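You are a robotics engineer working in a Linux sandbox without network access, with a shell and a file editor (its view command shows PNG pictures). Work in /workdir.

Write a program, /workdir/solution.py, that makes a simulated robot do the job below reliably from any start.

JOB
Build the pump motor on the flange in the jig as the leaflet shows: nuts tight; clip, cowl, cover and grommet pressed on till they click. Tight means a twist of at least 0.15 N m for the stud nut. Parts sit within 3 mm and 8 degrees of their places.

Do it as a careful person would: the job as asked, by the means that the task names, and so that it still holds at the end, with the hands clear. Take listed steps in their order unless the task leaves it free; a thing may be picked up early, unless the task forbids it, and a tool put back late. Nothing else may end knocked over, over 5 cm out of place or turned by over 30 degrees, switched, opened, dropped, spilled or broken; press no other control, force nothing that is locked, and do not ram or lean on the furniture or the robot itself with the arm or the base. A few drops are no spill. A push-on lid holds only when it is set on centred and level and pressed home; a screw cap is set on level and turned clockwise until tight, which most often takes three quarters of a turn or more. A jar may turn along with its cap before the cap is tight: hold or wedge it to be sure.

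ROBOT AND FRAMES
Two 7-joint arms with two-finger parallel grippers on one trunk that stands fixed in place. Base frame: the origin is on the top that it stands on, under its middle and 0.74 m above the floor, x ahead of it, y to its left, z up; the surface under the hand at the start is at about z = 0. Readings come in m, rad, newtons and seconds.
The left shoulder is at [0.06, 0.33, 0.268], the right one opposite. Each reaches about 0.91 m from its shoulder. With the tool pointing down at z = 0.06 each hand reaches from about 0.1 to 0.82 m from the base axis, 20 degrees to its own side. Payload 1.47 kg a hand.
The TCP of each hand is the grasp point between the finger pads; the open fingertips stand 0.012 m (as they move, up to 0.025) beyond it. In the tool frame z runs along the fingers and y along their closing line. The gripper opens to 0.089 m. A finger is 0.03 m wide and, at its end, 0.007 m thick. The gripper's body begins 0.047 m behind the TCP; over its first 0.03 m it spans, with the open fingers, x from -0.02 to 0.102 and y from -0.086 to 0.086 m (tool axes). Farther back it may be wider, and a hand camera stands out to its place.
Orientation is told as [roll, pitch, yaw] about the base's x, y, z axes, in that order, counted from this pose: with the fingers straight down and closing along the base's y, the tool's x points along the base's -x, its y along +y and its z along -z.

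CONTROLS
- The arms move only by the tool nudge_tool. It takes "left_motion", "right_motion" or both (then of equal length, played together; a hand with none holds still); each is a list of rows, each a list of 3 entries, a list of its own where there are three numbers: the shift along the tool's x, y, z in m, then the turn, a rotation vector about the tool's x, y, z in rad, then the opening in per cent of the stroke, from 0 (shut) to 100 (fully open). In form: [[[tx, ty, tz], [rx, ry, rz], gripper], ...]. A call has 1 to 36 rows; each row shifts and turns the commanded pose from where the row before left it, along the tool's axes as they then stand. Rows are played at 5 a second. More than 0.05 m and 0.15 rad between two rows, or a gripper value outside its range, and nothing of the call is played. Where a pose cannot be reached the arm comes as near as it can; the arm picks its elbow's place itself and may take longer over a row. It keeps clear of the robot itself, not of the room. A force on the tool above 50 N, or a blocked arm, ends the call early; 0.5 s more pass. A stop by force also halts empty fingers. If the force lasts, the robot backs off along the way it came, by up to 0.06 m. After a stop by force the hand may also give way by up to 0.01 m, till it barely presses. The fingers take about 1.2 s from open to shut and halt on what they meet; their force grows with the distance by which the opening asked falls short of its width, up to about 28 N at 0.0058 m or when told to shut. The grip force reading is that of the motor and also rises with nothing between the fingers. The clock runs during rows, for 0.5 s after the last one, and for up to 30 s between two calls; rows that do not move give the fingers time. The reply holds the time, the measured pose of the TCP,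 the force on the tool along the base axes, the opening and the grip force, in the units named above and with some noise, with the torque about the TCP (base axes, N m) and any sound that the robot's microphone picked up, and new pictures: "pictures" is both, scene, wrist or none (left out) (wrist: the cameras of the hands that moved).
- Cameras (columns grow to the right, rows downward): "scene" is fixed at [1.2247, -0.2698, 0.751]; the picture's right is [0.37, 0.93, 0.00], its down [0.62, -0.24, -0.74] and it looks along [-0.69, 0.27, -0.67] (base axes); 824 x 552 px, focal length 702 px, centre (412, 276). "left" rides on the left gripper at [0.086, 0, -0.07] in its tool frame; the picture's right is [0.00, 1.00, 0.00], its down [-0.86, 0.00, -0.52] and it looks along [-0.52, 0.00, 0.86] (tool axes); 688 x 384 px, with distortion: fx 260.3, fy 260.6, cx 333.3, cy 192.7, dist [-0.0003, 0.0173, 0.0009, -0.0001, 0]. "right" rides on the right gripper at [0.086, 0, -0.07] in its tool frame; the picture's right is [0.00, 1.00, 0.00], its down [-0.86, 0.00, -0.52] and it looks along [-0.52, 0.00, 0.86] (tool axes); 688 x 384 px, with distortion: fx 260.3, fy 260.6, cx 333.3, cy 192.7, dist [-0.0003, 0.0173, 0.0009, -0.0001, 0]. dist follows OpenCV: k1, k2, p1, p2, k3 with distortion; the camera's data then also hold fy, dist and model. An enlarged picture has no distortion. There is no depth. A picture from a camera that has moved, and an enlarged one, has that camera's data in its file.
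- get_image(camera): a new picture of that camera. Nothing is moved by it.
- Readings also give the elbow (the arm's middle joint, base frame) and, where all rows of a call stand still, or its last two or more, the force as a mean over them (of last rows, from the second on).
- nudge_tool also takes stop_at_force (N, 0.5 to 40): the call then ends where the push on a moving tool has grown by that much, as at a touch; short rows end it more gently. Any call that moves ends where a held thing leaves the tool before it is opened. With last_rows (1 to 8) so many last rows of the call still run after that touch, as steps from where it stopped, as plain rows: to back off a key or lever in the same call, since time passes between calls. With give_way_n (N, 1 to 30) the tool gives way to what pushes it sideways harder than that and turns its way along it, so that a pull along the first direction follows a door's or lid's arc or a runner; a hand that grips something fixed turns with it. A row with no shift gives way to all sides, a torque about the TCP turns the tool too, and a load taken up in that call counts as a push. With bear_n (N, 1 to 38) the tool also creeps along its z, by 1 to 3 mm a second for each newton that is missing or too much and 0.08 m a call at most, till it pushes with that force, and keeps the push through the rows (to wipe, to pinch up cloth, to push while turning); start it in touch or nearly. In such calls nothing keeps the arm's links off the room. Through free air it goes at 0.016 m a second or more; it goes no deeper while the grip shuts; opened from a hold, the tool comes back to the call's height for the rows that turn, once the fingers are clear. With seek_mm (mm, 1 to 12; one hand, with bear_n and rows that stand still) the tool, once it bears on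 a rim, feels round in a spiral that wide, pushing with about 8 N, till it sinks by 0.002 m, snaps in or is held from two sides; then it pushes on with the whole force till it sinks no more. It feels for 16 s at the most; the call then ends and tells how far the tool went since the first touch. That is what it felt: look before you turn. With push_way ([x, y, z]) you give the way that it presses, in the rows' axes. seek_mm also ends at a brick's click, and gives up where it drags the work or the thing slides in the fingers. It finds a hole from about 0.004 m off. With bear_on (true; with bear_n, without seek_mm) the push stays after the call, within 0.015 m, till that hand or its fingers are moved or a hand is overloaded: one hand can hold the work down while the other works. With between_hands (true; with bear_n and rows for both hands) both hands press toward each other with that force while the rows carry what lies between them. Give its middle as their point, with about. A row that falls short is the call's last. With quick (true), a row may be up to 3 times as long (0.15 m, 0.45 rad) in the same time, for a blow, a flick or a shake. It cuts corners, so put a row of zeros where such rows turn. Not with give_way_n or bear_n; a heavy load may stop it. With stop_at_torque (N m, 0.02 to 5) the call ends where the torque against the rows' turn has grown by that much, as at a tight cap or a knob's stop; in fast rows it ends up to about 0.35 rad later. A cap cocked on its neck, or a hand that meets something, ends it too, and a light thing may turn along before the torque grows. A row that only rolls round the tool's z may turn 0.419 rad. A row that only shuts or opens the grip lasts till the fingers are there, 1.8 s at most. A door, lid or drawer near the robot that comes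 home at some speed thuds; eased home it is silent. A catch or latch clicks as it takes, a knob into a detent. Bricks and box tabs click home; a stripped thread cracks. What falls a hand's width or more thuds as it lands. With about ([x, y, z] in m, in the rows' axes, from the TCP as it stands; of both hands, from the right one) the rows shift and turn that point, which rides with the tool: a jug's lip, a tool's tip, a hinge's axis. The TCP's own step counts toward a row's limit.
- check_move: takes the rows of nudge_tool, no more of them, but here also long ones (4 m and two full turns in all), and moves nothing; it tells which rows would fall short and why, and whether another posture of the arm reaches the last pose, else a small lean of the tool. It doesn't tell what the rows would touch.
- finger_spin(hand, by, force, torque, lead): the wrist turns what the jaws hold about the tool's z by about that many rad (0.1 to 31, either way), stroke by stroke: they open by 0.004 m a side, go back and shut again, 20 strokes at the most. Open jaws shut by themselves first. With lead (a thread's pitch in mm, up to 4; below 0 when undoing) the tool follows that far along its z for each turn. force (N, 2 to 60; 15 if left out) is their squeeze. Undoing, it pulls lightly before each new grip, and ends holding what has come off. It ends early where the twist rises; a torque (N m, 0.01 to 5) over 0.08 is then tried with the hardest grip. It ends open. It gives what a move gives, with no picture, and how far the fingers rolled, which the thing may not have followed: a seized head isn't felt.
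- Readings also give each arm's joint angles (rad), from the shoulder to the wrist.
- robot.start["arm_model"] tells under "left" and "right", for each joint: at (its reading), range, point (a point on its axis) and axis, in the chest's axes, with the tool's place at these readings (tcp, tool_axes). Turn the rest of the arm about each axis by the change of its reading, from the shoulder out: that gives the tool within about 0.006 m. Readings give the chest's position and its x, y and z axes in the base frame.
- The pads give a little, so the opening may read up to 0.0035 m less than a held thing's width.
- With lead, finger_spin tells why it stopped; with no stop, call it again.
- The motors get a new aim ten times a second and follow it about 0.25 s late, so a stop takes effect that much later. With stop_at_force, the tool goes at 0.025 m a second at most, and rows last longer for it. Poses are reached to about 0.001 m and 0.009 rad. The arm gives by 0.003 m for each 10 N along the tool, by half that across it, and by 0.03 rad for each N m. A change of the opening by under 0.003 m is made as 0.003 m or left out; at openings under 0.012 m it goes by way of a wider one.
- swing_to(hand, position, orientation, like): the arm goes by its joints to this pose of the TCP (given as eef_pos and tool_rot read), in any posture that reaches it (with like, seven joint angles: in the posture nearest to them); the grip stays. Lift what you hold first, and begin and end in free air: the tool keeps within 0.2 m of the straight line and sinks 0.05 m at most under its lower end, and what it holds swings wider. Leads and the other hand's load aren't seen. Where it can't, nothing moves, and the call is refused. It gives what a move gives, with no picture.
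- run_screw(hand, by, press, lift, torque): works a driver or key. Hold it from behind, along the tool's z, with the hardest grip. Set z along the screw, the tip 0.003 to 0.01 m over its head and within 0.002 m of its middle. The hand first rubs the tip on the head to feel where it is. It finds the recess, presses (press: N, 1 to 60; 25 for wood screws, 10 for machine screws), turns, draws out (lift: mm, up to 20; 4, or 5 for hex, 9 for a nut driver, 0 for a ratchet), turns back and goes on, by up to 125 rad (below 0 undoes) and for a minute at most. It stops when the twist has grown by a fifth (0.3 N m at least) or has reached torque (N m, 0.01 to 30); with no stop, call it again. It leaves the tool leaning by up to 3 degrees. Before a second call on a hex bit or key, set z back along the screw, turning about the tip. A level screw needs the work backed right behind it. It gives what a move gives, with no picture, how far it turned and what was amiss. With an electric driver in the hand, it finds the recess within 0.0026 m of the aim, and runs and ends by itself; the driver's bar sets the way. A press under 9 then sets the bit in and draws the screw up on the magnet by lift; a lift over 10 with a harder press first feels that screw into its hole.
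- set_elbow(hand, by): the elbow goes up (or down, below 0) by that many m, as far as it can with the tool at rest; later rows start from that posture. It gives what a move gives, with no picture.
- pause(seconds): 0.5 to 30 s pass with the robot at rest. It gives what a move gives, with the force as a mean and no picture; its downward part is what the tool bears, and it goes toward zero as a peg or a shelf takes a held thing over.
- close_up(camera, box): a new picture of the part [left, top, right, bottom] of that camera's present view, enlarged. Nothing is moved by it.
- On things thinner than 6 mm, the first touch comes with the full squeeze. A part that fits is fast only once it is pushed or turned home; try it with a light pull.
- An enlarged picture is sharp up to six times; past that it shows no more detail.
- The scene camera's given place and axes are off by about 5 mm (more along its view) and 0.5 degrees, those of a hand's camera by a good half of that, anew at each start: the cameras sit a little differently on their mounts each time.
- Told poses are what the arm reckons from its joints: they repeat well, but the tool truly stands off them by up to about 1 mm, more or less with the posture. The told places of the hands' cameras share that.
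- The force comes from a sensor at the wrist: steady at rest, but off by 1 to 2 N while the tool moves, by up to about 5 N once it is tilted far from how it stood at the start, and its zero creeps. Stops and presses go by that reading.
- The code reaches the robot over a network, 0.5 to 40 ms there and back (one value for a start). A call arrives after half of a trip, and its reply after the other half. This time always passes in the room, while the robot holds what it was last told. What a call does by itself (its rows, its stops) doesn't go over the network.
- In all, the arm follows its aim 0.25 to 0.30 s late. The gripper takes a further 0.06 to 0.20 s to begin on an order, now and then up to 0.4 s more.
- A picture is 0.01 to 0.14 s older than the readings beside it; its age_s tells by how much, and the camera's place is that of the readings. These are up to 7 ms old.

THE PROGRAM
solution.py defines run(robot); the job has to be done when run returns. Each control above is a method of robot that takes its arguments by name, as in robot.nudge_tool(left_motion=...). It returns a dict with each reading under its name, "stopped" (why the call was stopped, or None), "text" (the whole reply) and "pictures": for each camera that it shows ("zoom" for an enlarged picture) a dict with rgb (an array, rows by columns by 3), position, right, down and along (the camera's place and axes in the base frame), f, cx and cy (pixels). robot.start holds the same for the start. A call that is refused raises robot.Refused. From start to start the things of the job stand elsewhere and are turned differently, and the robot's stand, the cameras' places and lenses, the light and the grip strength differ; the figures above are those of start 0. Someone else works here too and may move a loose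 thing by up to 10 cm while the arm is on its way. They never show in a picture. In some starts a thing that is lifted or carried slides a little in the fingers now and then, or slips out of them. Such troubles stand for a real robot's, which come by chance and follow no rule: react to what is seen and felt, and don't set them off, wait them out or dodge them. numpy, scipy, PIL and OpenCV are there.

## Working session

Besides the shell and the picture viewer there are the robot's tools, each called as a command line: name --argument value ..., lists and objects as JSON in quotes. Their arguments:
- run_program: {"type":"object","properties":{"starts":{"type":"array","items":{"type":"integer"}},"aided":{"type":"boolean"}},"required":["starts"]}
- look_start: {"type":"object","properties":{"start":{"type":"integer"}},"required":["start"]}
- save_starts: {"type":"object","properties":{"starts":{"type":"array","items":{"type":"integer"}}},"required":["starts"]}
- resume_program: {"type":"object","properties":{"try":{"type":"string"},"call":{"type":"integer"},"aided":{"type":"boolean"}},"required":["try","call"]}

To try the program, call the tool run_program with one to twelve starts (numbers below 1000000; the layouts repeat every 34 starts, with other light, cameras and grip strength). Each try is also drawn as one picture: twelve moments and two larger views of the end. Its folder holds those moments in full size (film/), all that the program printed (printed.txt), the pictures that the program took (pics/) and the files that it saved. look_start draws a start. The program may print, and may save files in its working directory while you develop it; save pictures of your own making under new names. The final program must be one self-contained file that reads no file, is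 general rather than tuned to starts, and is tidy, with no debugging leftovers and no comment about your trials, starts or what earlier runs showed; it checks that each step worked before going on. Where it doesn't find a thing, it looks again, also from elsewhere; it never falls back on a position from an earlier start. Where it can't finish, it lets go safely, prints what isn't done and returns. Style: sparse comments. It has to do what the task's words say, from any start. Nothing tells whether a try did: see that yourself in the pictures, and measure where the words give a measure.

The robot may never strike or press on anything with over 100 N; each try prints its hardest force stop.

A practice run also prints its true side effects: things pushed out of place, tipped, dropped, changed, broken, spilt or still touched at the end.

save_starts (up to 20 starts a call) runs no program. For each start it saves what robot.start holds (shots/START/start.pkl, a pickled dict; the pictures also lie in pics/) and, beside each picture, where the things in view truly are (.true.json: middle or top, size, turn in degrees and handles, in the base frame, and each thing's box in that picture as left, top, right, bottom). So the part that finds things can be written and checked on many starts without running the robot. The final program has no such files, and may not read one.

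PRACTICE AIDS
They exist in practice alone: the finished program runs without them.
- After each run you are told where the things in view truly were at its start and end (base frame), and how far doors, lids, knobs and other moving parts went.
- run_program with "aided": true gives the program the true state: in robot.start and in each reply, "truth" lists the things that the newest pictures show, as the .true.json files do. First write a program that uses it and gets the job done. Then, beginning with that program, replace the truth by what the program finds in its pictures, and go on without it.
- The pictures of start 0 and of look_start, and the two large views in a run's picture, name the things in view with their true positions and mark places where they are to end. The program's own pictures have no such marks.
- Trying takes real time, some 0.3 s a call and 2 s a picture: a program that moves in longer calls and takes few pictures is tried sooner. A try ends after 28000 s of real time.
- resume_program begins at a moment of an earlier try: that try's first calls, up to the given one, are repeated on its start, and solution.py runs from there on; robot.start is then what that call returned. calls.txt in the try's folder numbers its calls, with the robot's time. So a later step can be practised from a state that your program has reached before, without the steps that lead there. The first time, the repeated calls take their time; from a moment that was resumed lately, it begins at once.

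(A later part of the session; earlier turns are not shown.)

```bash
cd /workdir && cat src/40_views.py src/45_edges.py
```

```text
# ---------------------------------------------------------------- pictures

# Mean and spread of log(R/G), log(B/G) and log(G), each counted from the bench's.
COLOURS = {
    "bench": [(0, 0, 0, 0.05, 0.04, 0.13), (0, 0, -0.3, 0.08, 0.06, 0.35)],
    "black": [(0.22, 0.1, -1.15, 0.13, 0.11, 0.5)],
    "plate": [(0.22, 0.1, -1.1, 0.13, 0.11, 0.5)],
    "steel": [(0.23, 0.12, 0.15, 0.06, 0.06, 0.45), (0.14, 0.06, -0.5, 0.1, 0.08, 0.5)],
    "ribbed": [(0.15, 0.08, -0.7, 0.12, 0.09, 0.7)],
    "white": [(0.23, 0.1, 0.25, 0.06, 0.06, 0.45)],
    "grey": [(0.23, 0.12, -0.1, 0.06, 0.05, 0.3)],
    "beige": [(0.28, -0.06, 0.3, 0.06, 0.08, 0.35)],
    "paper": [(0.27, 0.03, 0.25, 0.05, 0.05, 0.25)],
    "brass": [(0.42, -0.7, -0.2, 0.13, 0.28, 0.55)],
    "orange": [(0.75, -0.2, 0.05, 0.25, 0.22, 0.3)],
    "copper": [(0.6, -0.05, -1.1, 0.4, 0.2, 0.5)],
    "red": [(1.3, 0.03, -0.85, 0.3, 0.15, 0.45)],
    "teal": [(-0.6, 0.02, -0.75, 0.28, 0.09, 0.55)],
    "green": [(-0.52, -0.3, -0.2, 0.2, 0.1, 0.35)],
    "blue": [(-0.2, 0.7, -0.7, 0.3, 0.25, 0.35)],
}


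def sample(image, pixels):
    spots = pixels.reshape(len(pixels), -1, 2).astype(np.float32)
    values = cv2.remap(image, spots, None, cv2.INTER_LINEAR, borderMode=cv2.BORDER_REPLICATE)
    return values.reshape(*pixels.shape[:-1], *image.shape[2:])


def blurred(image, sigma):
    return cv2.GaussianBlur(image, (0, 0), sigma)


def grown(mask, by):
    return cv2.dilate(mask.astype(np.uint8), cv2.getStructuringElement(cv2.MORPH_ELLIPSE, (2 * by + 1,) * 2)) > 0


def picture_pose(picture):
    axes = np.c_[picture["right"], picture["down"], picture["along"]]
    return frame(picture["position"], turn(turn_vector(axes)))


class Mount:
    """How a camera truly sits against its told place, and how the bench looks to it."""

    def __init__(self, picture):
        self.pose = frame()
        self.learn_bench(picture["rgb"])

    def learn_bench(self, rgb):
        logs = np.log(rgb[::3, ::3].reshape(-1, 3) + 4.0)
        green = (np.abs(logs[:, 1] - logs[:, 0] - 0.3) < 0.15) & (logs[:, 1] - logs[:, 2] > 0.03)
        self.bench = np.median(logs[green], 0) if green.mean() > 0.03 else np.log([95.0, 121.0, 104.0])


class View:
    def __init__(self, picture, mount):
        self.rgb, self.mount, self.told = picture["rgb"], mount, picture_pose(picture)
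        self.focal, self.centre = picture["f"], np.array([picture["cx"], picture["cy"]]) - 0.5
        self.size = np.array(self.rgb.shape[1::-1])
        self.screens, self.balls, self.matches = [], np.zeros((0, 4)), {}

    @property
    def pose(self):
        return self.told @ self.mount.pose

    @property
    def eye(self):
        return self.pose[:3, 3]

    def pixels(self, points):
        seen = carry(inverse(self.pose), points)
        return seen[..., :2] / np.maximum(seen[..., 2:], 1e-3) * self.focal + self.centre

    def rays(self, pixels):
        flat = (pixels - self.centre) / self.focal
        return np.concatenate([flat, np.ones_like(flat[..., :1])], -1) @ self.pose[:3, :3].T

    def point(self, pixel, height):
        way = self.rays(pixel)
        return self.eye + way * (height - self.eye[2]) / way[..., 2:]

    def scale(self, point):
        """Pixels to the metre at a point."""
        return self.focal / max((point - self.eye) @ self.pose[:3, 2], 0.02)

    def inside(self, pixels, margin=0):
        return ((pixels >= margin) & (pixels <= self.size - 1 - margin)).all(-1)

    def hits(self, thing, pixels):
        back = inverse(thing.pose)
        return thing.shape.cast(carry(back, self.eye), self.rays(pixels) @ back[:3, :3].T)

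    def box(self, thing):
        corners = self.pixels(carry(thing.pose, grid(*thing.shape.extent.T)))
        return corners.min(0), corners.max(0)

    def may_hide(self, screen, thing):
        way, off = thing.middle - self.eye, screen.middle - self.eye
        return norm(off - way * np.clip(off @ way / (way @ way), 0, 1)) < screen.size + thing.size

    def render(self, things):
        """The depth and the colour that the things would show at every second pixel."""
        columns, rows = (np.arange(0.5, length, 2) for length in self.size)
        spots = grid(rows, columns)[:, ::-1]
        depth, colours = np.full(len(spots), np.inf), np.full(len(spots), "", object)
        for thing in things:
            low, high = self.box(thing)
            near = np.nonzero(((spots >= low) & (spots <= high)).all(1))[0]
            if len(near):
                hits = self.hits(thing, spots[near])
                front = hits.min(0) < depth[near]
                depth[near[front]] = hits.min(0)[front]
                colours[near[front]] = np.array(thing.shape.colours, object)[hits.argmin(0)[front]]
        return depth.reshape(len(rows), -1), colours.reshape(len(rows), -1)

    def enlarged(self, image):
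        return cv2.resize(image.astype(np.float32), tuple(self.size), interpolation=cv2.INTER_NEAREST)

    @cached_property
    def arms(self):
        mask = np.zeros(self.rgb.shape[:2], np.uint8)
        for ball, pixel in zip(self.balls, self.pixels(self.balls[:, :3])):
            way = ball[:3] - self.eye
            slant = way @ self.pose[:3, 2] / norm(way)
            if slant > 0.5:
                radius = (ball[3] + 0.006) * self.scale(ball[:3]) / slant
                cv2.circle(mask, tuple(int(x) for x in pixel), int(radius), 1, -1)
        return mask > 0

    @cached_property
    def robot(self):
        """Where the robot stands in the picture."""
        return self.arms | self.covered(self.screens, 5)

    def covered(self, things, margin):
        return grown(self.enlarged(np.isfinite(self.render(things)[0])), margin)

    @cached_property
    def tones(self):
        return blurred(np.sqrt(self.rgb.astype(np.float32) / 255), 0.8)

    @cached_property
    def tints(self):
        logs = np.log(blurred(self.rgb.astype(np.float32), 0.6) + 4) - self.mount.bench.astype(np.float32)
        tints = np.dstack([logs[..., 0] - logs[..., 1], logs[..., 2] - logs[..., 1], logs[..., 1]])
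        coarse = cv2.resize(tints, None, fx=0.125, fy=0.125, interpolation=cv2.INTER_AREA)
        drift = np.zeros_like(coarse)
        for spread, sigma in (((0.08, 0.07, 0.5), 25), ((0.06, 0.05, 0.25), 7)):
            weights = np.exp(-0.5 * (((coarse - drift) / np.float32(spread)) ** 2).sum(-1, keepdims=True))
            drift += blurred((coarse - drift) * weights, sigma) / (blurred(weights, sigma)[..., None] + 0.03)
        return tints - cv2.resize(drift, tuple(self.size))

    def density(self, colour):
        total = 0
        for row in np.float32(COLOURS[colour]):
            far = cv2.transform(np.square((self.tints - row[:3]) / row[3:]), np.ones((1, 3)))
            total = total + (1 + far / 12) ** -7.5 / (15.7 * row[3:].prod())
        return total / len(COLOURS[colour])

    @cached_property
    def bench(self):
        return self.density("bench")

    def match(self, colour):
        """For each pixel, the chance that it has this colour rather than the bench's or any other."""
        if colour not in self.matches:
            if colour == "bench":
                self.matches[colour] = self.bench / (self.bench + 2)
            else:
                density = self.density(colour)
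                self.matches[colour] = density / (density + 0.5 * self.bench + 0.12)
        return self.matches[colour]


# ---------------------------------------------------------------- finding things by colour and outline

class Setting:
    """A view with what is known to stand in front of a thing, and how well each pixel would do for its surroundings."""

    def __init__(self, view, masked, depth=None, ground=None):
        self.view, self.masked = view, masked
        self.depth = np.where(masked, 0, np.inf) if depth is None else depth
        self.ground = view.match("bench") if ground is None else ground


def likeness(setting, thing, reach):
    """The best agreement with the picture within reach of the thing's place, and the pose that has it."""
    view = setting.view
    low, high = view.box(thing)
    step = int(max(np.ceil(np.sqrt((high - low).prod()) / 36), 1))
    if step > 60 or (high - low).min() < 4:
        return 0.0, thing.pose
    columns, rows = (np.arange(int(low[i]) - 3 * step, int(high[i]) + 4 * step, step) for i in (0, 1))
    spots = grid(rows, columns)[:, ::-1]
    hits = view.hits(thing, spots)
    body = np.isfinite(hits).any(0)
    halo = (grown(body.reshape(len(rows), -1), 3) & ~grown(body.reshape(len(rows), -1), 1)).ravel()
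    colours = np.array(thing.shape.colours, object)[hits.argmin(0)]
    depth = np.where(body, hits.min(0), hits.min()) - 0.002
    span = reach * view.scale(thing.middle)
    stride = int(max(span // 4, 1))
    shifts = grid(*[np.arange(-int(span / stride + 0.5), int(span / stride + 0.5) + 1) * stride] * 2)

    def total(image, chosen):
        pixels = spots[chosen] + shifts[:, None]
        x, y = np.clip(pixels, 0, view.size - 1).transpose(2, 0, 1)
        shown = view.inside(pixels) & (setting.depth[y, x] > depth[chosen])
        return (image[y, x] * shown).sum(1), shown.sum(1)

    sums = [total(view.match(colour), body & (colours == colour)) for colour in set(colours[body]) - {None}]
    if not sums:
        return 0.0, thing.pose
    agree, shown = np.sum(sums, 0)
    ground, around = total(setting.ground, halo)
    hidden = (body & (colours != None)).sum() - shown
    scores = agree / (shown + 0.3 * hidden + 1e-6) * (0.3 + 0.7 * ground / (around + 0.15 * (halo.sum() - around) + 1e-6))
    best = scores.argmax()
    moved = view.point(view.pixels(thing.middle) + shifts[best], thing.middle[2]) - thing.middle
    return scores[best], shifted(thing.pose, moved)


def settle(setting, thing, reach):
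    """Tries an upright thing at the places within reach and in all turns."""
    name, period = thing.name, PERIODS.get(thing.name)
    yaws = np.arange(0, period, 0.27) if period else [0.0]
    score, pose = max((likeness(setting, Thing(name, level(*thing.place, yaw)), reach) for yaw in yaws), key=first)
    for share in (0.3, 0.1):
        yaws = np.array([-0.35, 0, 0.35]) * share if period else [0.0]
        score, pose = max((likeness(setting, Thing(name, pose @ level(yaw=yaw)), reach * share) for yaw in yaws), key=first)
    return score, Thing(name, pose)


# What stands out in a thing of several colours: these colours, at this height, over this radius.
LOOKS = {name: (shape.colours[:1], shape.height / 2, shape.radius) for name, shape in SHAPES.items()} | {
    "jig": (["plate", "steel", "beige"], 0.02, 0.075),
    "stator": (["teal", "black"], 0.04, 0.04),
    "shield": (["steel"], 0.014, 0.03),
    "rotor": (["ribbed", "steel"], 0.06, 0.018),
    "stand": (["beige"], 0.01, 0.024),
    "socket": (["beige"], 0.002, 0.018),
    "cover": (["black"], 0.012, 0.022),
    "capacitor": (["white", "blue", "black"], 0.02, 0.012),
    "connector": (["green"], 0.018, 0.011),
    "bearing": (["orange"], 0.008, 0.012),
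}


def paint_of(view, name):
    return np.max([view.match(colour) for colour in LOOKS[name][0]], 0)


def patches(view, name, masked, area, count):
    """Points in the area (x, y, radius) where a patch of the thing's colours stands out."""
    _, height, width = LOOKS[name]
    cell = max(width / 4, 0.002)
    steps = np.arange(-area[2] - 3 * width, area[2] + 3 * width, cell)
    points = grid(area[0] + steps, area[1] + steps, (height,)).reshape(len(steps), len(steps), 3)
    pixels = view.pixels(points)
    paint = sample(paint_of(view, name) * ~masked, pixels) * view.inside(pixels)
    paint = blurred(paint, 0.55 * width / cell) - blurred(paint, 1.5 * width / cell)
    near = np.ones((2 * int(width / cell) + 1,) * 2, np.uint8)
    peaks = (paint >= cv2.dilate(paint, near)) & (paint > 0.07) & (norm(points[..., :2] - area[:2]) < area[2])
    return points[peaks][np.argsort(-paint[peaks])[:count]]


def spot(setting, name, area, count=5):
    """Likely upright things of this kind in the area, with their scores."""
    reach = {"stator": 0.035, "jig": 0.03, "rotor": 0.016}.get(name, 0.01)
    points = patches(setting.view, name, setting.masked, area, count)
    return [settle(setting, Thing(name, level(*point[:2])), reach) for point in points]


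def evidence(views, colour, points):
    """Mean match of each row of points, from -1 to 1; what cannot be seen counts as 0."""
    total = 0
    for view in views:
        pixels = view.pixels(points)
        paint = (2 * blurred(view.match(colour), 1.5) - 1) * ~view.robot
        total = total + (sample(paint.astype(np.float32), pixels) * view.inside(pixels)).mean(-1)
    return total / len(views)


def find_leaflet(views, jig):
    """The leaflet's pose, at the middle of its lower edge."""
    along = np.linspace(-0.205, 0.205, 12)
    sheet = np.vstack([grid(along, (0,), (0.006, 0.1, 0.2, 0.29)), grid((-0.21, 0.21), (0,), np.linspace(0.02, 0.28, 8))])
    rim = np.vstack([grid(along, (0,), (0.325,)), grid((-0.24, 0.24), (0,), np.linspace(0.03, 0.28, 6))])
    lean = leaflet(frame())[0].pose
    sheet, rim, front = carry(lean, sheet), carry(lean, rim), grid(along, (-0.012,), (0,))
    trials = grid(np.arange(-0.15, 0.16, 0.03), np.arange(0.13, 0.36, 0.02), np.arange(0, 2 * np.pi, 0.1))
    for spread in (0.02, 0.007, None):
        poses = np.array([level(*jig.place, yaw) @ level(x, y) for x, y, yaw in trials])
        on, off, before = (points @ poses[:, :3, :3].transpose(0, 2, 1) + poses[:, None, :3, 3] for points in (sheet, rim, front))
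        scores = evidence(views, "paper", on) - 0.4 * evidence(views, "paper", off) + 0.4 * evidence(views, "bench", before)
        if spread:
            trials = trials[scores.argmax()] + grid(*[np.linspace(-1.5, 1.5, 9) * spread] * 3) * (2, 1, 3)
    return poses[scores.argmax()]


def find_wall(views, sheet):
    """The partition behind the leaflet, put as near as it can be where its foot does not show."""
    trials = grid(np.arange(0.19, 0.33, 0.005), np.arange(-0.12, 0.121, 0.01))
    poses = np.array([sheet @ level(0, y, 0, yaw) for y, yaw in trials])
    along = np.r_[np.linspace(-0.7, -0.24, 20), np.linspace(0.24, 0.7, 20)]
    near, far = (grid(along, (y,), (0,)) @ poses[:, :3, :3].transpose(0, 2, 1) + poses[:, None, :3, 3] for y in (-0.015, 0.015))
    scores = evidence(views, "bench", near) - evidence(views, "bench", far) - 0.3 * trials[:, 0] - 0.2 * np.abs(trials[:, 1])
    return Thing("wall", poses[scores.argmax()], Shape().box((-1500, 1500), (-8, 45), (0, 520)))
# ---------------------------------------------------------------- measuring things by their edges

def freedom(across, up, lean, yaw):
    """How far a fit may be expected to move a thing, in mm and degrees."""
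    return np.r_[np.array([across, across, up]) * MM, np.radians([lean, lean, yaw])]


def shown_edges(view, thing, screens):
    """The edge points that the camera can see: in the thing's frame, as pixels, and their normals."""
    points, tangents = thing.shape.edges(carry(inverse(thing.pose), view.eye))
    spots = carry(thing.pose, points)
    pixels = view.pixels(spots)
    ways = unit(view.pixels(carry(thing.pose, points + 1e-4 * tangents)) - pixels)
    shown = view.inside(pixels, 4) & ~thing.shape.hides(thing.pose, view.eye, spots, 0.25 * MM)
    for screen in [*screens, *view.screens]:
        if screen is not thing and view.may_hide(screen, thing):
            shown &= ~screen.shape.hides(screen.pose, view.eye, spots, -0.2 * MM)
    shown[shown] = ~view.arms[pixels[shown, 1].astype(int), pixels[shown, 0].astype(int)]
    return points[shown], pixels[shown], ways[shown, ::-1] * (-1, 1)


def best_shift(view, pixels, normals, span):
    """The shift in the picture, up to span pixels, that lays the points on edges of their own slant."""
    stride = max(span / 12, 1.0)
    image = blurred(view.tones, 0.6 * stride)
    shifts = grid(*[np.arange(-span, span + 0.1, stride)] * 2)
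    keep = slice(None, None, max(len(pixels) // 160, 1))
    spots, across = pixels[keep, None] + shifts, stride * normals[keep, None]
    along = across[..., ::-1] * (-1, 1)
    step, slide = (norm(sample(image, spots + way) - sample(image, spots - way)) for way in (across, along))
    return shifts[(np.maximum(step - slide, 0) / (step + 0.025)).mean(0).argmax()], stride


def nearest_edges(view, pixels, normals, reach):
    """How far along its normal each point is from an edge of the picture, and that edge's strength."""
    offsets = np.arange(-reach - 1, reach + 1.01, 0.5)
    spots = pixels[:, None] + offsets[:, None] * normals[:, None]
    along = 2 * normals[:, None, ::-1] * (-1, 1)
    tones = sum(sample(view.tones, spots + side * along) for side in (-1, 0, 1)) / 3
    slope, offsets = norm(tones[:, 2:] - tones[:, :-2]), offsets[2:-2]
    left, middle, right = slope[:, :-2], slope[:, 1:-1], slope[:, 2:]
    merit = ((middle >= left) & (middle > right) & (middle > 0.005)) * np.sqrt(middle) * np.exp(-1.4 * (offsets / reach) ** 2)
    best = np.arange(len(merit)), merit.argmax(1)
    finer = 0.25 * (left - right)[best] / np.minimum((left - 2 * middle + right)[best], -1e-9)
    found = merit[best] > 0
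    return (offsets[best[1]] + finer) * found, middle[best] * found


def fit(thing, views, leeway, search, screens=(), mount_leeway=None):
    """Lays the thing's edges on those in the views and tells which share of them is there.

    With mount_leeway the place of the views' camera is fitted too."""
    mount = views[0].mount
    prior = np.r_[leeway, np.full(6, 1e-7) if mount_leeway is None else mount_leeway]
    moved, support = np.zeros(12), 0.0
    for stage, reach in enumerate((5, 5, 3, 2, 2)):
        rows = []
        for view in views:
            points, pixels, normals = shown_edges(view, thing, screens)
            if len(points) < 12:
                continue
            scale, shift, stride = view.scale(thing.middle), np.zeros(2), 1
            if stage == 0 and search * scale > 3:
                shift, stride = best_shift(view, pixels, normals, search * scale)
            offsets, strength = nearest_edges(view, pixels + shift, normals, max(reach, 1.5 * stride))
            seen = carry(inverse(view.pose) @ thing.pose, points)
            slope = np.c_[normals, -(normals * seen[:, :2]).sum(1) / seen[:, 2]] * view.focal / seen[:, 2:]
            own, levers = slope @ view.pose[:3, :3].T, points @ thing.pose[:3, :3].T
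            noise = np.hypot(0.35, 0.04 * MM * scale)
            rows.append(np.c_[own, np.cross(levers, own), -slope, np.cross(slope, seen), offsets + normals @ shift,
                              strength, np.full((len(points), 2), (noise, 20 / len(points)))])
        if not rows:
            return 0.0
        rows = np.vstack(rows)
        slopes, (offsets, strength, noise, share) = rows[:, :12] * prior, rows[:, 12:].T
        step = np.zeros(12)
        for i in range(8):
            width = 1e3 if stage == i == 0 else noise * reach * (4 if stage == 0 and i < 3 else 0.7)
            weights = share * strength / (strength + 0.02) / noise ** 2 / (1 + ((offsets - slopes @ step) / width) ** 2) ** 2
            step = np.linalg.solve(slopes.T @ (slopes * weights[:, None]) + np.eye(12), slopes.T @ (weights * offsets) - moved)
        moved += step
        shift, swing, seat = np.split(step * prior, (3, 6))
        thing.pose, mount.pose = frame(thing.place + shift, turn(swing) @ thing.pose[:3, :3]), stepped(mount.pose, seat)
        close = np.abs(offsets - slopes @ step) < 2.2 * noise
        support = np.average(close * strength ** 2 / (strength ** 2 + 0.012 ** 2), weights=share)
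    return support
```

```bash
cd /workdir && cat src/47_lying.py src/60_cell.py
```

```text
# ---------------------------------------------------------------- finding a part however it lies

ALIKE = [{"steel", "white", "grey", "ribbed", "beige", None}, {"black", "plate", "ribbed", "teal", "copper"}, {"brass", "orange"}]


def setting_for(view, name, things):
    """The setting of a part that may lie on or among the things; what looks like it there is masked."""
    depth, colours = view.render(things)
    own = set(LOOKS[name][0])
    alike = own.union(*(group for group in ALIKE if own & group))
    same = grown(view.enlarged(np.any([colours == colour for colour in alike], 0)), 2)
    ground = np.where(grown(view.enlarged(np.isfinite(depth)), 2), 1 - paint_of(view, name), view.match("bench"))
    return Setting(view, view.robot | same, np.where(view.robot, 0, view.enlarged(depth)), np.maximum(ground, 0.7 * same))


@lru_cache
def stances(name, step):
    """Turns of a part, about so many radians apart, that differ to the eye."""
    period, found = PERIODS.get(name), []
    leans = np.linspace(0, np.pi, 2 * round(np.pi / 2 / step) + 1)
    for lean in leans[leans < 1.6] if name in EITHER_WAY_UP else leans:
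        for way in np.linspace(0, 2 * np.pi, max(round(2 * np.pi * np.sin(lean) / step), 1), endpoint=False):
            rolls = np.linspace(0, period, round(period / step), endpoint=False) if period else [0]
            found += [turn((0, 0, way)) @ turn((0, lean, 0)) @ turn((0, 0, roll)) for roll in rolls]
    return found


def centred(name, middle, axes):
    return Thing(name, frame(middle - axes @ SHAPES[name].extent.mean(0), axes))


def landing(view, point, name, things):
    """Where on the line of sight through the point a part would meet the bench or a thing."""
    half = np.ptp(SHAPES[name].extent, axis=0).min() / 2
    points = view.point(view.pixels(point), np.arange(min(0.18, view.eye[2] - 0.05), half, -0.002)[:, None])
    met = np.min([thing.distance(points) for thing in things], 0) < 0.5 * half
    return points[met.argmax() if met.any() else -1]


def agreement(settings, thing, reach):
    """Moves the thing to where its best places in the views cross, and tells how well it agrees with them."""
    scores, poses = zip(*(likeness(setting, thing, reach) for setting in settings))
    square, total = 0.002 * np.eye(3), np.zeros(3)
    for setting, score, pose in zip(settings, scores, poses):
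        moved = pose[:3, 3] - thing.place
        way = unit(thing.middle + moved - setting.view.eye)
        across = score * (np.eye(3) - np.outer(way, way))
        square, total = square + across, total + across @ moved
    return np.mean(scores), Thing(thing.name, shifted(thing.pose, np.linalg.solve(square, total)))


def glimpse(settings, name, point, reach):
    """The part's rough pose near the point, by its colours, and the score."""
    return max((agreement(settings, centred(name, point, axes), reach) for axes in stances(name, 0.8)), key=first)


def identify(views, name, point, things, hints=()):
    """The pose in which a part near the point, or at one of the hinted poses, agrees best with the views, and the score."""
    settings = [setting_for(view, name, things) for view in views]
    size = SHAPES[name].size
    for reach in (0.012 + 0.4 * size, 0.004 + 0.2 * size):
        point = glimpse(settings, name, point, reach)[1].middle
    found = [agreement(settings, centred(name, point, axes), 0.002 + 0.15 * size) for axes in stances(name, 0.4)]
    trials = [thing for _, thing in sorted(found, key=first, reverse=True)[:8]]
    trials += [centred(name, thing.middle, thing.pose[:3, :3] @ DOWN) for thing in trials[:4]]
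    trials += [max((item for item in found if item[1].pose[2, 2] * side > 0.99), key=first, default=found[0])[1] for side in (1, -1)]
    trials += sorted((Thing(name, pose) for pose in hints), key=lambda thing: -agreement(settings, thing, 0)[0])[:6]
    scored = []
    for trial in trials:
        for lean, search in ((10, 0.002), (4, 0)):
            support = fit(trial, views, freedom(2, 2, lean, lean), search, things)
        scored.append((support * agreement(settings, trial, 0)[0] * (trial.bottom > -0.003), trial))
    return max(scored, key=first)
# ---------------------------------------------------------------- the bench and what is on it

SURE = 0.33


def tool_pose(place, yaw, tilt=0.0):
    """Fingers down, the camera towards yaw; a tilt leans the fingers that way."""
    return frame(place, turn((0, 0, yaw + np.pi)) @ DOWN @ turn((0, tilt, 0)))


def heading(way):
    return np.arctan2(way[1], way[0])


def in_sight(hand, poses, point, things):
    eyes = (np.array(poses) @ hand.camera)[:, :3, 3]
    sight = eyes[:, None] + (point - eyes)[:, None] * np.linspace(0.3, 0.95, 16)[:, None]
    return gap(np.concatenate([sight, 0 * sight[..., :1]], -1), things) > 0.003


class Cell:
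    def __init__(self, robot):
        self.robot, self.readings, self.sounds = robot, robot.start, []
        self.scene, self.chance = Mount(robot.start["pictures"]["scene"]), np.random.default_rng(0)
        self.hands = [Hand(self, side) for side in ("left", "right")]
        self.mast, self.furniture, self.jig, self.active = mast(), [], None, None
        self.loose, self.built, self.lost = [], [], []

    def listen(self, reply):
        self.sounds += re.findall("snap|click|pop", " ".join(re.findall("heard:.*", reply["text"])))

    def clicked(self, since):
        """Whether something has clicked since then, and nothing has come undone after it."""
        return len(self.sounds) > since and self.sounds[-1] != "pop"

    def standing(self, but=None):
        left_out = [but, None, *(hand.held for hand in self.hands)]
        return [thing for thing in [self.jig, *self.built, *self.loose] if thing not in left_out]

    def everything(self, but=None):
        return [*self.mast, *self.furniture, *self.standing(but)]

    @property
    def clutter(self):
        """The height of the tallest loose thing, seen or not: the hands travel above it."""
        used = [thing.name for thing in [self.jig, *self.built, *(hand.held for hand in self.hands)] if thing]
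        return max(shape.height for name, shape in SHAPES.items() if used.count(name) < COUNTS[name])

    def forget(self, part):
        """Takes a part off the map, to be looked for where it last was."""
        self.loose.remove(part)
        self.lost.append(part)

    def ready(self):
        return sorted((hand for hand in self.hands if hand.calibrated), key=lambda hand: hand is not self.active)

    def look(self, hand=None, point=None, radius=None):
        """A picture by the hand's camera, or by the scene camera: all of it, or so far round a point."""
        camera, mount = (hand.side, hand.mount) if hand else ("scene", self.scene)
        whole = View(self.robot.start["pictures"][camera], mount)
        if hand:
            whole.told = hand.pose @ hand.camera
        centre, half = whole.size / 2, whole.size / 2
        if point is not None:
            way = unit(point - whole.eye) @ whole.pose[:3, :3]
            half = half * np.clip(radius * whole.scale(point) / max(way[2], 0.5) / half[1], 1 / 6, 1)
            centre = np.clip(whole.pixels(point), half, whole.size - half)
        reply = self.robot.close_up(camera=camera, box=[int(round(x)) for x in (*(centre - half), *(centre + half))])
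        self.listen(reply)
        view = View(reply["pictures"]["zoom"], mount)
        view.screens = list(self.mast)
        view.balls = np.vstack([each.balls() for each in self.hands if each is not hand])
        if hand:
            view.screens.append(Thing("gripper", hand.pose, gripper_shape(hand.opening)))
            view.balls = np.vstack([view.balls, hand.arm.bulk(hand.joints)[0, hand.arm.links < 2]])
        keep(self, view, hand)  # DEV
        return view

    def look_at(self, hand, thing, margin=0.006):
        return self.look(hand, thing.middle, thing.size + margin)

    def on_bench(self, view, but=None):
        """The setting of a thing that stands free on the bench."""
        return Setting(view, view.robot | view.covered(self.standing(but), 1) | view.covered(self.furniture[:2], 4))

    # ------------------------------------------------------------ sharing the room

    def before_wall(self, points):
        return carry(inverse(self.furniture[2].pose), points)[..., 1] < 0

    def parking(self, hand, away_from):
        """Postures on the arm's own side that keep it far from the jig and from a place, the best first."""
        column = np.array([(*place[:2], z, 0.0) for place in (self.jig.place, away_from) for z in (0.15, 0.25, 0.35, 0.45)])
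        side, foot = np.sign(hand.arm.shoulder[1]), hand.arm.shoulder * (1, 1, 0)
        poses = [tool_pose(foot + (reach * np.cos(a), reach * np.sin(a), 0.37), a + roll)
                 for a in side * np.arange(-0.3, 2.0, 0.15) for reach in (0.22, 0.27, 0.34) for roll in (1.57, -1.57)]
        joints, good = hand.postures(poses)
        swivelled = [(a - swivel, 0, swivel, 1.7, 0, np.pi - 1.7, 1.57)
                     for a in side * np.sign(hand.arm.axes[0, 2]) * np.arange(-0.3, 1, 0.15) for swivel in (-1.5, -0.8, 0.8, 1.5)]
        joints = np.vstack([hand.joints, joints[good], swivelled])
        tools, arm, links = hand.arm.poses(joints), hand.arm.bulk(joints), hand.arm.links
        balls = np.concatenate([arm[:, links > 2], placed(rough_balls(STROKE), tools)], 1)
        merit = np.minimum(apart(balls, column), 0.3) + 3 * np.minimum(apart(arm[:, links == 2], column), 0.1)
        merit += 12 * np.minimum(hand.room(joints, STROKE), 0.025)
        merit -= 0.015 * np.abs(joints - hand.joints).max(1) + 0.02 * (np.arange(len(joints)) > 0)
        merit -= (side * tools[:, 1, 3] < 0.2) | (tools[:, 2, 3] < 0.3)
        return joints[np.argsort(-merit)[:6]]

    def park(self, hand, away_from):
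        for joints in self.parking(hand, away_from):
            with suppress(Trouble):
                return hand.travel(joints)

    def activate(self, hand, place):
        """Gives this hand the room: the other is folded away."""
        self.park(hand.other, place)
        self.active = hand

    @contextmanager
    def other_parked(self, hand, place):
        """For planning: takes the other arm as folded away."""
        hand.other.supposed = self.parking(hand.other, place)[0]
        try:
            yield
        finally:
            hand.other.supposed = None

    def visit(self, hand, poses, place):
        """Takes the open hand to each of the poses round a place that it can get to."""
        with self.other_parked(hand, place):
            joints, good = hand.postures(poses)
            joints = joints[good & (hand.room(joints, STROKE) > 0.012)]
        order = np.argsort(joints[:, 6])
        for goal in joints[order[::-1] if hand.joints[6] > 0 else order]:
            self.activate(hand, place)
            try:
                hand.travel(goal)
            except Trouble:
                continue
            if hand.opening < 0.07:
                hand.grip(STROKE)
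            yield hand

    # ------------------------------------------------------------ getting to know the place

    def first_look(self):
        """Finds the jig roughly; where it does not show, the hands rise and turn to look about."""
        views = []
        for rise, roll in ((0, 0), (0.19, 0), (0, 2.1), (0, 2.1)):
            for hand in self.hands if rise or roll else []:
                goal = hand.raised(hand.joints, rise)
                goal[6] = np.clip(wrap(goal[6] + roll), -2.9, 2.9)
                with suppress(Trouble):
                    hand.swing(goal)
            latest = [self.look(hand) for hand in (None, *self.hands)]
            views += latest
            found = [item for view in latest for item in spot(Setting(view, view.robot), "jig", np.array([0.45, 0, 0.5]))]
            score, jig = max(found, key=first, default=(0, None))
            say("first look", score, jig and jig.place)  # DEV
            if score > 0.62:
                self.jig = jig
                return views
        raise Trouble("the jig is not to be seen")

    def map_furniture(self, views):
        sheet = find_leaflet(views, self.jig)
        self.furniture = [*leaflet(sheet), find_wall(views, sheet)]
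        say("leaflet", sheet[:2, 3], np.degrees(yaw_of(sheet)), "wall", (inverse(sheet) @ self.furniture[2].pose)[1, 3])  # DEV

    def calibrate(self, hand, back):
        """Finds the jig and the camera's true seat from views on all sides."""
        outward = heading(self.jig.place - hand.arm.shoulder)
        poses = [tool_pose(self.jig.place, outward + roll) @ frame((x, y, z - back))
                 for roll, x, y, z in ((0.6, 0, 0.04, 0), (1.9, -0.02, -0.04, 0), (3.14, 0, 0, -0.055),
                                       (-1.9, 0.02, 0.04, 0), (-0.6, 0, -0.04, 0))]
        close, wide = [], []
        for _ in self.visit(hand, poses, self.jig.place):
            close.append(self.look(hand, self.jig.place + 0.05 * UP, 0.08))
            wide.append(self.look(hand))
        if len(close) < 3:
            return wide
        hand.mount.learn_bench(np.vstack([view.rgb for view in wide]))
        jig, hand.mount.pose = Thing("jig", self.jig.pose), frame()
        if not hand.other.calibrated:
            jig = max((settle(Setting(view, view.robot), jig, 0.025) for view in wide), key=first)[1]
        for search in (0.008, 0.002):
            support = fit(jig, close, freedom(5, 0.05, 0.01, 3), search, mount_leeway=freedom(3, 3, 0.4, 0.4))
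            if not hand.other.calibrated:
                turned = [Thing("jig", jig.pose @ level(yaw=i * np.pi / 2)) for i in range(4)]
                jig = max(turned, key=lambda trial: fit(trial, close, freedom(1, 0.05, 0.01, 0.5), 0))
        say("calibrated", hand.side, len(close), support, jig.place / MM, np.degrees(yaw_of(jig.pose)), hand.mount.pose[:3, 3] / MM, turn_vector(hand.mount.pose[:3, :3]) / MM)  # DEV
        if support > 0.45:
            self.jig, hand.calibrated = jig, True
        return wide

    def get_to_know(self):
        views = self.first_look()
        self.map_furniture(views)
        for back in (0.175, 0.21, 0.25):
            for hand in sorted(self.hands, key=lambda hand: -norm(hand.arm.shoulder - self.jig.place)):
                if not hand.calibrated:
                    views += self.calibrate(hand, back)
                    self.map_furniture(views)
        if not self.ready():
            raise Trouble("the jig cannot be measured")
        for hand in self.lookouts():
            self.scan(hand)
            if not self.missing():
                break
        say("survey", self.missing(), loud=True)  # DEV

    # ------------------------------------------------------------ finding the parts

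    def missing(self):
        known = [thing.name for thing in [self.jig, *self.built, *self.loose]]
        return [name for name in SHAPES if known.count(name) < COUNTS[name]]

    @property
    def area(self):
        return np.r_[self.jig.place[:2], 0.68]

    def lookouts(self, near=None):
        """Brings a camera to one place after another; None stands for the scene camera."""
        yield self.active
        rings = [(self.jig.place, radius) for radius in (0, 0.22, 0.38)]
        for place, radius in rings if near is None else [(near * (1, 1, 0), 0), *rings]:
            for hand in self.ready()[:2 if radius else 1]:
                turns = ALL_ROUND[2::3 if radius else 6] + heading(place - hand.arm.shoulder)
                poses = [tool_pose(place + (radius * np.cos(a), radius * np.sin(a), 0.3 - radius / 5), a + np.pi * (radius < 0.3))
                         for a in turns]
                yield from self.visit(hand, poses, place)
                yield None

    def confirm(self, hand, thing, reach):
        """Looks closely at a thing, corrects its pose and tells whether it is there."""
        view, others = self.look_at(hand, thing, reach + 0.004), self.standing(thing)
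        if thing.stands:
            setting, leeway, sure = self.on_bench(view, thing), freedom(5, 0.4, 0.01, 5), SURE
        else:
            setting, leeway, sure = setting_for(view, thing.name, others), freedom(1.5, 0.4, 1, 1), 0.5 * SURE
        trials = [Thing(thing.name, thing.pose), Thing(thing.name, likeness(setting, thing, reach)[1])]
        scores = [fit(trial, [view], leeway, search, others) * likeness(setting, trial, 0)[0]
                  for trial, search in zip(trials, (reach, 0.003))]
        note("confirm", view, trials[np.argmax(scores)], max(scores), others)  # DEV
        say("  confirm", thing.name, np.round(scores, 2), trials[np.argmax(scores)].place / MM, "moved", (trials[np.argmax(scores)].place - thing.place) / MM)  # DEV
        if max(scores) > sure:
            thing.pose = trials[np.argmax(scores)].pose
        return max(scores) > sure

    def scan(self, hand):
        """Adds the missing things that this camera sees standing on the bench."""
        setting = self.on_bench(self.look(hand))
        found = [item for name in self.missing() for item in spot(setting, name, self.area, COUNTS[name] + 3)]
        for score, thing in sorted(found, key=first, reverse=True):
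            free = all(other.distance(thing.middle[None])[0] > 0.004 for other in self.standing())
            if score > 0.45 and free and self.before_wall(thing.place) and thing.name in self.missing():
                say("  try", thing.name, round(score, 2))  # DEV
                if self.confirm(hand, thing, 0.006):
                    self.loose.append(thing)

    def viewpoints(self, hand, point):
        """Up to three poses from which the hand sees the point well, from different sides."""
        poses = np.array([tool_pose(point, yaw, tilt) @ frame((0.015, 0, -back)) for yaw in ALL_ROUND[::2] + self.chance.random()
                          for tilt in (0, -0.25, 0.45, 0.85) for back in (0.09, 0.14, 0.2, 0.27)])
        with self.other_parked(hand, point):
            joints, good = hand.postures(poses)
            good[good] = hand.room(joints[good], STROKE) > 0.016
        ways = (poses @ hand.camera)[:, :3, 3] - point
        merit = in_sight(hand, poses, point, self.everything()) - 3 * norm(ways) - 0.05 * np.abs(joints - hand.joints).max(1)
        spread, chosen = np.full(len(poses), 0.8), []
        while len(chosen) < 3 and (good & (spread > 0.2)).any():
            chosen.append(np.argmax(merit + spread - 9 * ~(good & (spread > 0.2))))
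            spread = np.minimum(spread, norm(unit(ways) - unit(ways[chosen[-1]])))
        return poses[chosen]

    def examine(self, name, point, reach, hints=()):
        """Looks at a place from several sides, and adds the part to the map if it lies there, in whichever way."""
        views = []
        for hand in self.ready():
            poses = self.viewpoints(hand, point)
            if len(poses) > 1 and len(views) < 2:
                views = [self.look(hand, point, SHAPES[name].size + reach) for _ in self.visit(hand, poses, point)]
        if len(views) < 2:
            return False
        score, part = identify(views, name, point, self.standing(), hints)
        say("examine", name, point / MM, "score", score, part.middle / MM, "lean", np.degrees(lean_of(part.pose)), "bottom", part.bottom / MM, loud=True)  # DEV
        for view in views: note("examine", view, part, score, self.standing(), dict(point=point, hints=hints, things=[(t.name, t.pose) for t in self.standing()]))  # DEV
        if score < 0.7 * SURE or any(other.name == name and norm(other.middle - part.middle) < 0.007 for other in self.standing()):
            return False
        if name in EITHER_WAY_UP and part.pose[2, 2] < 0:
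            part = centred(name, part.middle, part.pose[:3, :3] @ DOWN)
        if lean_of(part.pose) < 0.08 and part.bottom < 0.0025:
            part.pose = level(*part.place[:2], 0, yaw_of(part.pose))
        self.loose.append(part)
        return True

    def hunt(self, name, near=None):
        """Looks for a part that has fallen or been moved, first near a point, till it is found."""
        tried = []
        for hand in self.lookouts(near):
            view, things = self.look(hand), self.standing()
            setting = setting_for(view, name, things)
            points = patches(view, name, setting.masked | view.covered(self.furniture[:2], 4), self.area, 6)
            found = [glimpse([setting], name, landing(view, point, name, things), 0.6 * SHAPES[name].size) for point in points]
            say("  hunt", name, [(round(float(s), 2), *(t.middle / MM).round().astype(int).tolist()) for s, t in sorted(found, key=first, reverse=True)[:4]])  # DEV
            for score, thing in sorted(found, key=first, reverse=True)[:2]:
                fresh = sum(norm(thing.middle - point) < 0.025 for point in tried) < 1 + (score > 0.65)
                if score > 0.42 and fresh and self.before_wall(thing.middle) and len(tried) < 12:
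                    tried.append(thing.middle)
                    if self.examine(name, thing.middle, 0.022):
                        return
```

```bash
cd /workdir && cat src/70_grips.py src/90_run.py src/05_dev.py
```

```text
# ---------------------------------------------------------------- choosing grips

TILTS = (0, 0.26, -0.26, 0.52, -0.5, 0.78, 0.95)
ACROSS_X, ACROSS_Y = np.array([0.5, 1.5]) * np.pi, np.array([0, 1]) * np.pi


@dataclass
class Grip:
    """The part's width there, the fingertips' height over its foot, their place along its y and the opening asked, in mm."""
    width: float
    tip: float
    sides: tuple = tuple(ALL_ROUND)
    y: float = 0
    merit: float = 0
    shut: float = 0


GRIPS = {
    "bearing": [Grip(26, 3)],
    "stator": [Grip(45, 14, [np.pi / 2], -52, 6), Grip(45, 16, [-np.pi / 2], -50, 3), Grip(62, 49.5, ACROSS_Y, merit=-1),
               Grip(62, 16, np.radians([50, 130, -50, -130]), merit=-3)],
    "rotor": [Grip(9.6, 104)],
    "spacer": [Grip(18, 2)],
    "shield": [Grip(54.4, 12.8)],
    "nut": [Grip(22.2, 9)],
    "seal": [Grip(20, 2, shut=16.5)],
    "fan": [Grip(48.5, 1.8)],
    "clip": [Grip(18, 3)],
    "cowl": [Grip(60, 20)],
    "capacitor": [Grip(20.5, 24)],
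    "connector": [Grip(14, 22, ACROSS_X), Grip(20, 20, ACROSS_Y)],
    "cover": [Grip(51.2, 5, ACROSS_X), Grip(33, 5, ACROSS_Y)],
    "grommet": [Grip(18, 6.5)],
}
# For parts that lie anyhow; the height is that at which the pads meet them.
WAISTS = {name: [replace(grip, tip=SHAPES[name].height / 2 / MM) for grip in grips] for name, grips in GRIPS.items()} | {
    "stator": [Grip(62, 30), Grip(62, 14, merit=-1), Grip(62, 48, merit=-1)],
    "rotor": [Grip(32.4, 59), Grip(9.6, 96, merit=-3)],
    "shield": [Grip(60, 9)],
    "nut": [Grip(22.2, 9)],
}


def hold_pose(width, tip, yaw, tilt):
    """The tool's pose in a part's frame, with the pads' lowest point at the height tip."""
    axes = tool_pose((0, 0, 0), yaw, tilt)[:3, :3]
    corner, touch = (axes @ (-0.011 * share, 0, fingertip(width) - 0.005) for share in (np.sign(tilt), np.clip(tilt / 0.45, -1, 1)))
    return frame((-touch[0], -touch[1], tip + 0.005 - corner[2]), axes)


def clearance(poses, opening, things, rise=0.0):
    """How near the gripper comes to the things at each pose and on the way up from it."""
    lifts = np.linspace(0, rise, int(np.ceil(rise / 0.02)) + 1)
    poses = np.array([shifted(pose, lift * UP) for pose in poses for lift in lifts])
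    return gap(placed(gripper_balls(opening), poses), things).reshape(-1, len(lifts)).min(1)


@dataclass
class Reach:
    """A way for a hand to get at a part, or to put one down."""
    hand: Hand
    hold: np.ndarray
    grip: Grip
    opening: float
    pose: np.ndarray
    rise: float
    joints: np.ndarray
    merit: float


def best(options):
    return max(options, key=lambda option: option.merit, default=None)


def approaches(hand, poses, opening, rises):
    """For each pose the least of its rises from which the arm can come down, the posture there and its ease."""
    poses, rises = np.array(poses), np.broadcast_to(rises, (len(poses), np.shape(rises)[-1]))
    low, good = hand.postures(poses)
    good[good] = hand.room(low[good], opening, fingers=False) > 0.004
    chosen, joints = np.full(len(poses), np.nan), low.copy()
    for rise in rises.T:
        left = np.nonzero(good & np.isnan(chosen))[0]
        if len(left):
            high, reached = hand.arm.solve(np.array([shifted(poses[i], rise[i] * UP) for i in left]), low[left])
            fine = reached & (np.abs(high - low[left]).max(1) < 1) & (hand.room(high, opening) > 0.012)
            chosen[left[fine]], joints[left[fine]] = rise[left[fine]], high[fine]
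    return chosen, joints, np.minimum(np.minimum(hand.arm.slack(low), hand.arm.slack(joints)), 0.4)


def lowest(poses, opening):
    """The height of the gripper's lowest point at each pose."""
    balls, heights = gripper_balls(opening), np.array(poses)[:, 2]
    return (heights[:, :3] @ balls[:, :3].T - balls[:, 3]).min(1) + heights[:, 3]


def pick_options(cell, hand, part, grip, holds):
    """Those of the holds with which the hand can take the part where it is."""
    others, width, poses = cell.everything(part), grip.width * MM, part.pose @ np.array(holds)
    untried, options = clearance(poses, width + 0.001, [part]) > -0.0002, []
    for spare in (0.012, 0.006):
        least = max(cell.clutter, part.top) + 0.02 - lowest(poses, width + spare)
        rises, joints, ease = approaches(hand, poses, width + spare, least[:, None] + (0, 0.03, 0.07, 0.12))
        for i in np.nonzero(untried & np.isfinite(rises))[0]:
            free = clearance(poses[[i]], width + spare, others, rises[i])[0]
            if free > spare / 6 and clearance(poses[[i]], width + spare, [part], rises[i])[0] > 0.0015:
                seen = in_sight(hand, [shifted(poses[i], 0.03 * UP)], part.middle, others)[0]
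                merit = min(free, 0.012) / 0.006 + 2 * ease[i] + 3 * seen - 8 * (rises[i] - least[i]) + 100 * spare + grip.merit
                options.append(Reach(hand, holds[i], grip, width + spare, poses[i], rises[i], joints[i], merit))
                untried[i] = False
    return options


def upright_holds(grip, tilt):
    return [level(y=grip.y * MM) @ hold_pose(grip.width * MM, grip.tip * MM, side, tilt) for side in grip.sides]


def resting(part, holds, width):
    """For each hold, the tool's pose over a spot where it lets the part go as upright as it can, and how far from upright that is."""
    hull = part.shape.hull
    foot = np.abs(hull[hull[:, 2] < 0.0005, :2]).max(0).min()
    sway = 0.6 * np.arctan2(foot, part.shape.height / 2)
    axes = holds[:, :3, 1] * np.where((np.cross(UP, holds[:, :3, 2]) * holds[:, :3, 1]).sum(1) < 0, -1, 1)[:, None]
    poses, leans = holds.copy(), np.full(len(holds), np.inf)
    for lean in (np.pi, 2.3, np.pi / 2, 1.35, sway, sway / 2, 0):
        swings = Rotation.from_rotvec(lean * axes).as_matrix()
        trial = holds.copy()
        trial[:, :3] = swings @ holds[:, :3]
        trial[:, 2, 3] -= (swings[:, 2] @ hull.T).min(1)
        drop = np.maximum(0.0008 - lowest(trial, width), 0)
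        trial[:, 2, 3] += drop
        fine = (drop < 0.003) & (trial[:, 2, 2] < -0.4)
        poses[fine], leans[fine] = trial[fine], lean + 30 * drop[fine]
    return poses, leans


def any_holds(part, grip):
    """Holds round the part's waist that suit the way it lies, with their merits: the more upright they can set it down, the better."""
    width = grip.width * MM
    uphill = 0 if part.name in PERIODS else heading(part.pose[2, :3])
    aims = np.array([tool_pose((0, 0, grip.tip * MM), side + uphill, tilt) for side in grip.sides for tilt in np.arange(-24, 24) * np.pi / 24])
    slopes = (part.pose @ aims)[:, 2]
    aims = aims[(slopes[:, 2] < -0.42) & (np.abs(slopes[:, 1]) < 0.45)]
    offsets = grid((-0.009, -0.004, 0, 0.004, 0.009), (0.003, 0.006, 0.012))
    holds = (aims[:, None] @ np.array([frame((x, 0, deep - fingertip(width))) for x, deep in offsets])).reshape(-1, 4, 4)
    poses, (rests, leans) = part.pose @ holds, resting(part, holds, width)
    merits = np.tile(60 * offsets[:, 1] - 80 * np.abs(offsets[:, 0]), len(aims)) + grip.merit - 4 * leans
    merits += 1.2 * (-poses[:, 2, 2] - rests[:, 2, 2]) - 2 * np.abs(poses[:, 2, 1])
    merits[lowest(poses, width) < 0.001] = -np.inf
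    return holds[np.isfinite(merits)], merits[np.isfinite(merits)]


def free_spots(cell, hand, part):
    """Places on the bench with room all round and within easy reach, the best first."""
    spots = grid(np.arange(0.2, 0.66, 0.025), np.arange(-0.325, 0.33, 0.025), (0,))
    spots = spots[cell.before_wall(spots)]
    free = np.min([thing.distance(spots + 0.01 * UP) for thing in cell.everything(part)], 0) - part.size
    stretch = np.abs(norm((spots - hand.arm.shoulder)[:, :2]) - 0.45)
    merit = np.minimum(free, 0.07) / 0.015 - norm((spots - part.place)[:, :2]) / 0.15 - (stretch / 0.12) ** 2
    chosen = []
    for spot in spots[free > 0.02][np.argsort(-merit[free > 0.02])]:
        if len(chosen) < 8 and all(norm(spot - other) > 0.06 for other in chosen):
            chosen.append(spot)
    return chosen


def rest_option(cell, hand, part, grip, hold):
    """A way to set the part, held so, down on a free spot."""
    others, opening = cell.everything(part), grip.width * MM + 0.012
    rests, leans = resting(part, hold[None], grip.width * MM)
    for spot in free_spots(cell, hand, part) if np.isfinite(leans[0]) else []:
        poses = np.array([level(*spot, yaw) @ rests[0] for yaw in ALL_ROUND[::2]])
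        rises, joints, ease = approaches(hand, poses, opening, cell.clutter + np.array([0.02, 0.05, 0.1]))
        options = []
        for i in np.nonzero(np.isfinite(rises))[0]:
            free = clearance(poses[[i]], opening, others, rises[i])[0]
            if free > 0.006:
                merit = min(free, 0.03) / 0.015 + 4 * ease[i] - 0.5 * np.abs(joints[i] - hand.joints).max()
                options.append(Reach(hand, hold, grip, opening, poses[i], rises[i], joints[i], merit))
        if options:
            return best(options)
    return None


def shift_option(cell, part):
    """A way to take a part, however it lies, and to set it down on a free spot."""
    batches = []
    for grip in WAISTS[part.name]:
        holds, merits = any_holds(part, grip)
        for rank in np.unique(np.floor(merits)):
            chosen = cell.chance.permutation(np.nonzero(np.floor(merits) == rank)[0])[:200]
            batches.append((rank, grip, holds[chosen]))
    if part.stands:
        batches += [(99 - i, grip, upright_holds(grip, tilt)) for i, tilt in enumerate(TILTS) for grip in GRIPS[part.name]]
    for _, grip, holds in sorted(batches, key=first, reverse=True):
        for hand in cell.ready():
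            with cell.other_parked(hand, part.place):
                options = sorted(pick_options(cell, hand, part, grip, holds), key=lambda option: -option.merit)
                for option in options[:4]:
                    if rest_option(cell, hand, part, grip, option.hold):
                        return option
    return None
def save_state(b):  # DEV
    cell = b.cell; index = len(b.done)  # DEV
    _pickle.dump(dict(index=index, n=_n[0], jig=cell.jig.pose, furniture=(cell.furniture[1].pose, cell.furniture[2].pose), loose=[(t.name, t.pose) for t in cell.loose], built=[(t.name, t.pose) for t in cell.built], scene=vars(cell.scene), hands=[(vars(h.mount), h.camera, h.asked, h.aim) for h in cell.hands], active=cell.active.side, start={k: v for k, v in cell.robot.start.items()}), open("state%02d.pkl" % index, "wb")); say("STATE", index, "call", _n[0], "t", cell.readings["time_s"])  # DEV
def load_state(robot):  # DEV
    d = _pickle.load(open("/workdir/dev/resume.pkl", "rb")); now = robot.start; robot.start = d["start"]; cell = Cell(robot); cell.readings = now; _n[0] = 0  # DEV
    cell.jig = Thing("jig", d["jig"]); cell.furniture = [*leaflet(d["furniture"][0]), Thing("wall", d["furniture"][1], Shape().box((-1500, 1500), (-8, 45), (0, 520)))]  # DEV
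    cell.loose, cell.built = ([Thing(*t) for t in d[k]] for k in ("loose", "built")); vars(cell.scene).update(d["scene"]); _n[0] = d["n"]  # DEV
    for h, (m, h.camera, h.asked, h.aim) in zip(cell.hands, d["hands"]): vars(h.mount).update(m); h.calibrated = True; cell.active = h if h.side == d["active"] else cell.active  # DEV
    b = Builder(cell); b.done = STEPS[:d["index"]]  # DEV
    return b  # DEV
def run(robot):
    builder = Builder(Cell(robot))
    if robot.start["time_s"] > 0: builder = load_state(robot); builder.cell.get_to_know = lambda: None  # DEV
    try:
        builder.cell.get_to_know()
        builder.build()
        print("The pump motor is built.")
    except (Trouble, robot.Refused) as trouble:
        left = [step.label for step in STEPS if step not in builder.done] or ["pressing the catches home again"]
        print(f"Stopped: {trouble}. Not done: {', '.join(left)}.")
    if builder.cell.active:
        builder.leave()
    say("END", builder.cell.readings["time_s"], loud=True)  # DEV
import time as _time, pickle as _pickle, os as _os, sys as _sys  # DEV
_t0 = _time.time(); _n = [0]; _fits = []; _pics = []; _out = [None]  # DEV
def say(*a, loud=False):  # DEV
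    if _out[0] is None: _out[0] = open("log.txt", "w")  # DEV
    with np.printoptions(suppress=True, linewidth=200):  # DEV
        for f in [_out[0]] + [_sys.stdout] * loud: print("[%d %.0fs]" % (_n[0], _time.time() - _t0), *[np.round(x, 2) if isinstance(x, (float, np.ndarray, np.floating)) else x for x in a], flush=True, file=f)  # DEV
def log(hand, r):  # DEV
    _n[0] += 1  # DEV
    extra = [l for l in r["text"].split("\n") if not any(l.startswith(k) for k in ("time_s", "left_", "right_", "chest", "hardest", "stops so")) and "joints allow" not in l]  # DEV
    say("    ", hand.side[0], "t %.1f" % r["time_s"], "p", hand.pose[:3, 3] / MM, "err", (hand.pose[:3, 3] - hand.aim[:3, 3]) / MM, "a", np.degrees(turn_vector(hand.pose[:3, :3] @ hand.aim[:3, :3].T)).round(1), "F", hand.reading("ft_force"), "w %.1f/%.0fN" % (hand.opening / MM, hand.reading("finger_force")), "T", hand.reading("wrist_torque"), "q", hand.joints[[2, 6]], *extra)  # DEV
def keep(cell, view, hand):  # DEV
    _n[0] += 1; _pics.append(_n[0]); _pickle.dump(_pics, open("pics.pkl", "wb")); view.number = _n[0]; view.side = hand.side if hand else "scene"; view.tool = (hand.pose, hand.opening) if hand else None  # DEV
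def note(tag, view, thing, support, screens=(), more={}):  # DEV
    _fits.append(dict(more, tag=tag, number=view.number, told=view.told, bench=view.mount.bench, tool=view.tool, side=view.side, camera=view.pose, name=thing.name, pose=thing.pose, support=support, screens=[(s.name, s.pose, s.shape.tubes, s.shape.boxes) for s in [*screens, *view.screens] if s is not thing and view.may_hide(s, thing)]))  # DEV
    _pickle.dump(_fits, open("fits.pkl", "wb"))  # DEV
_drops = {}  # DEV
def sabotage(hand, rows, options):  # DEV
    return rows  # DEV
```

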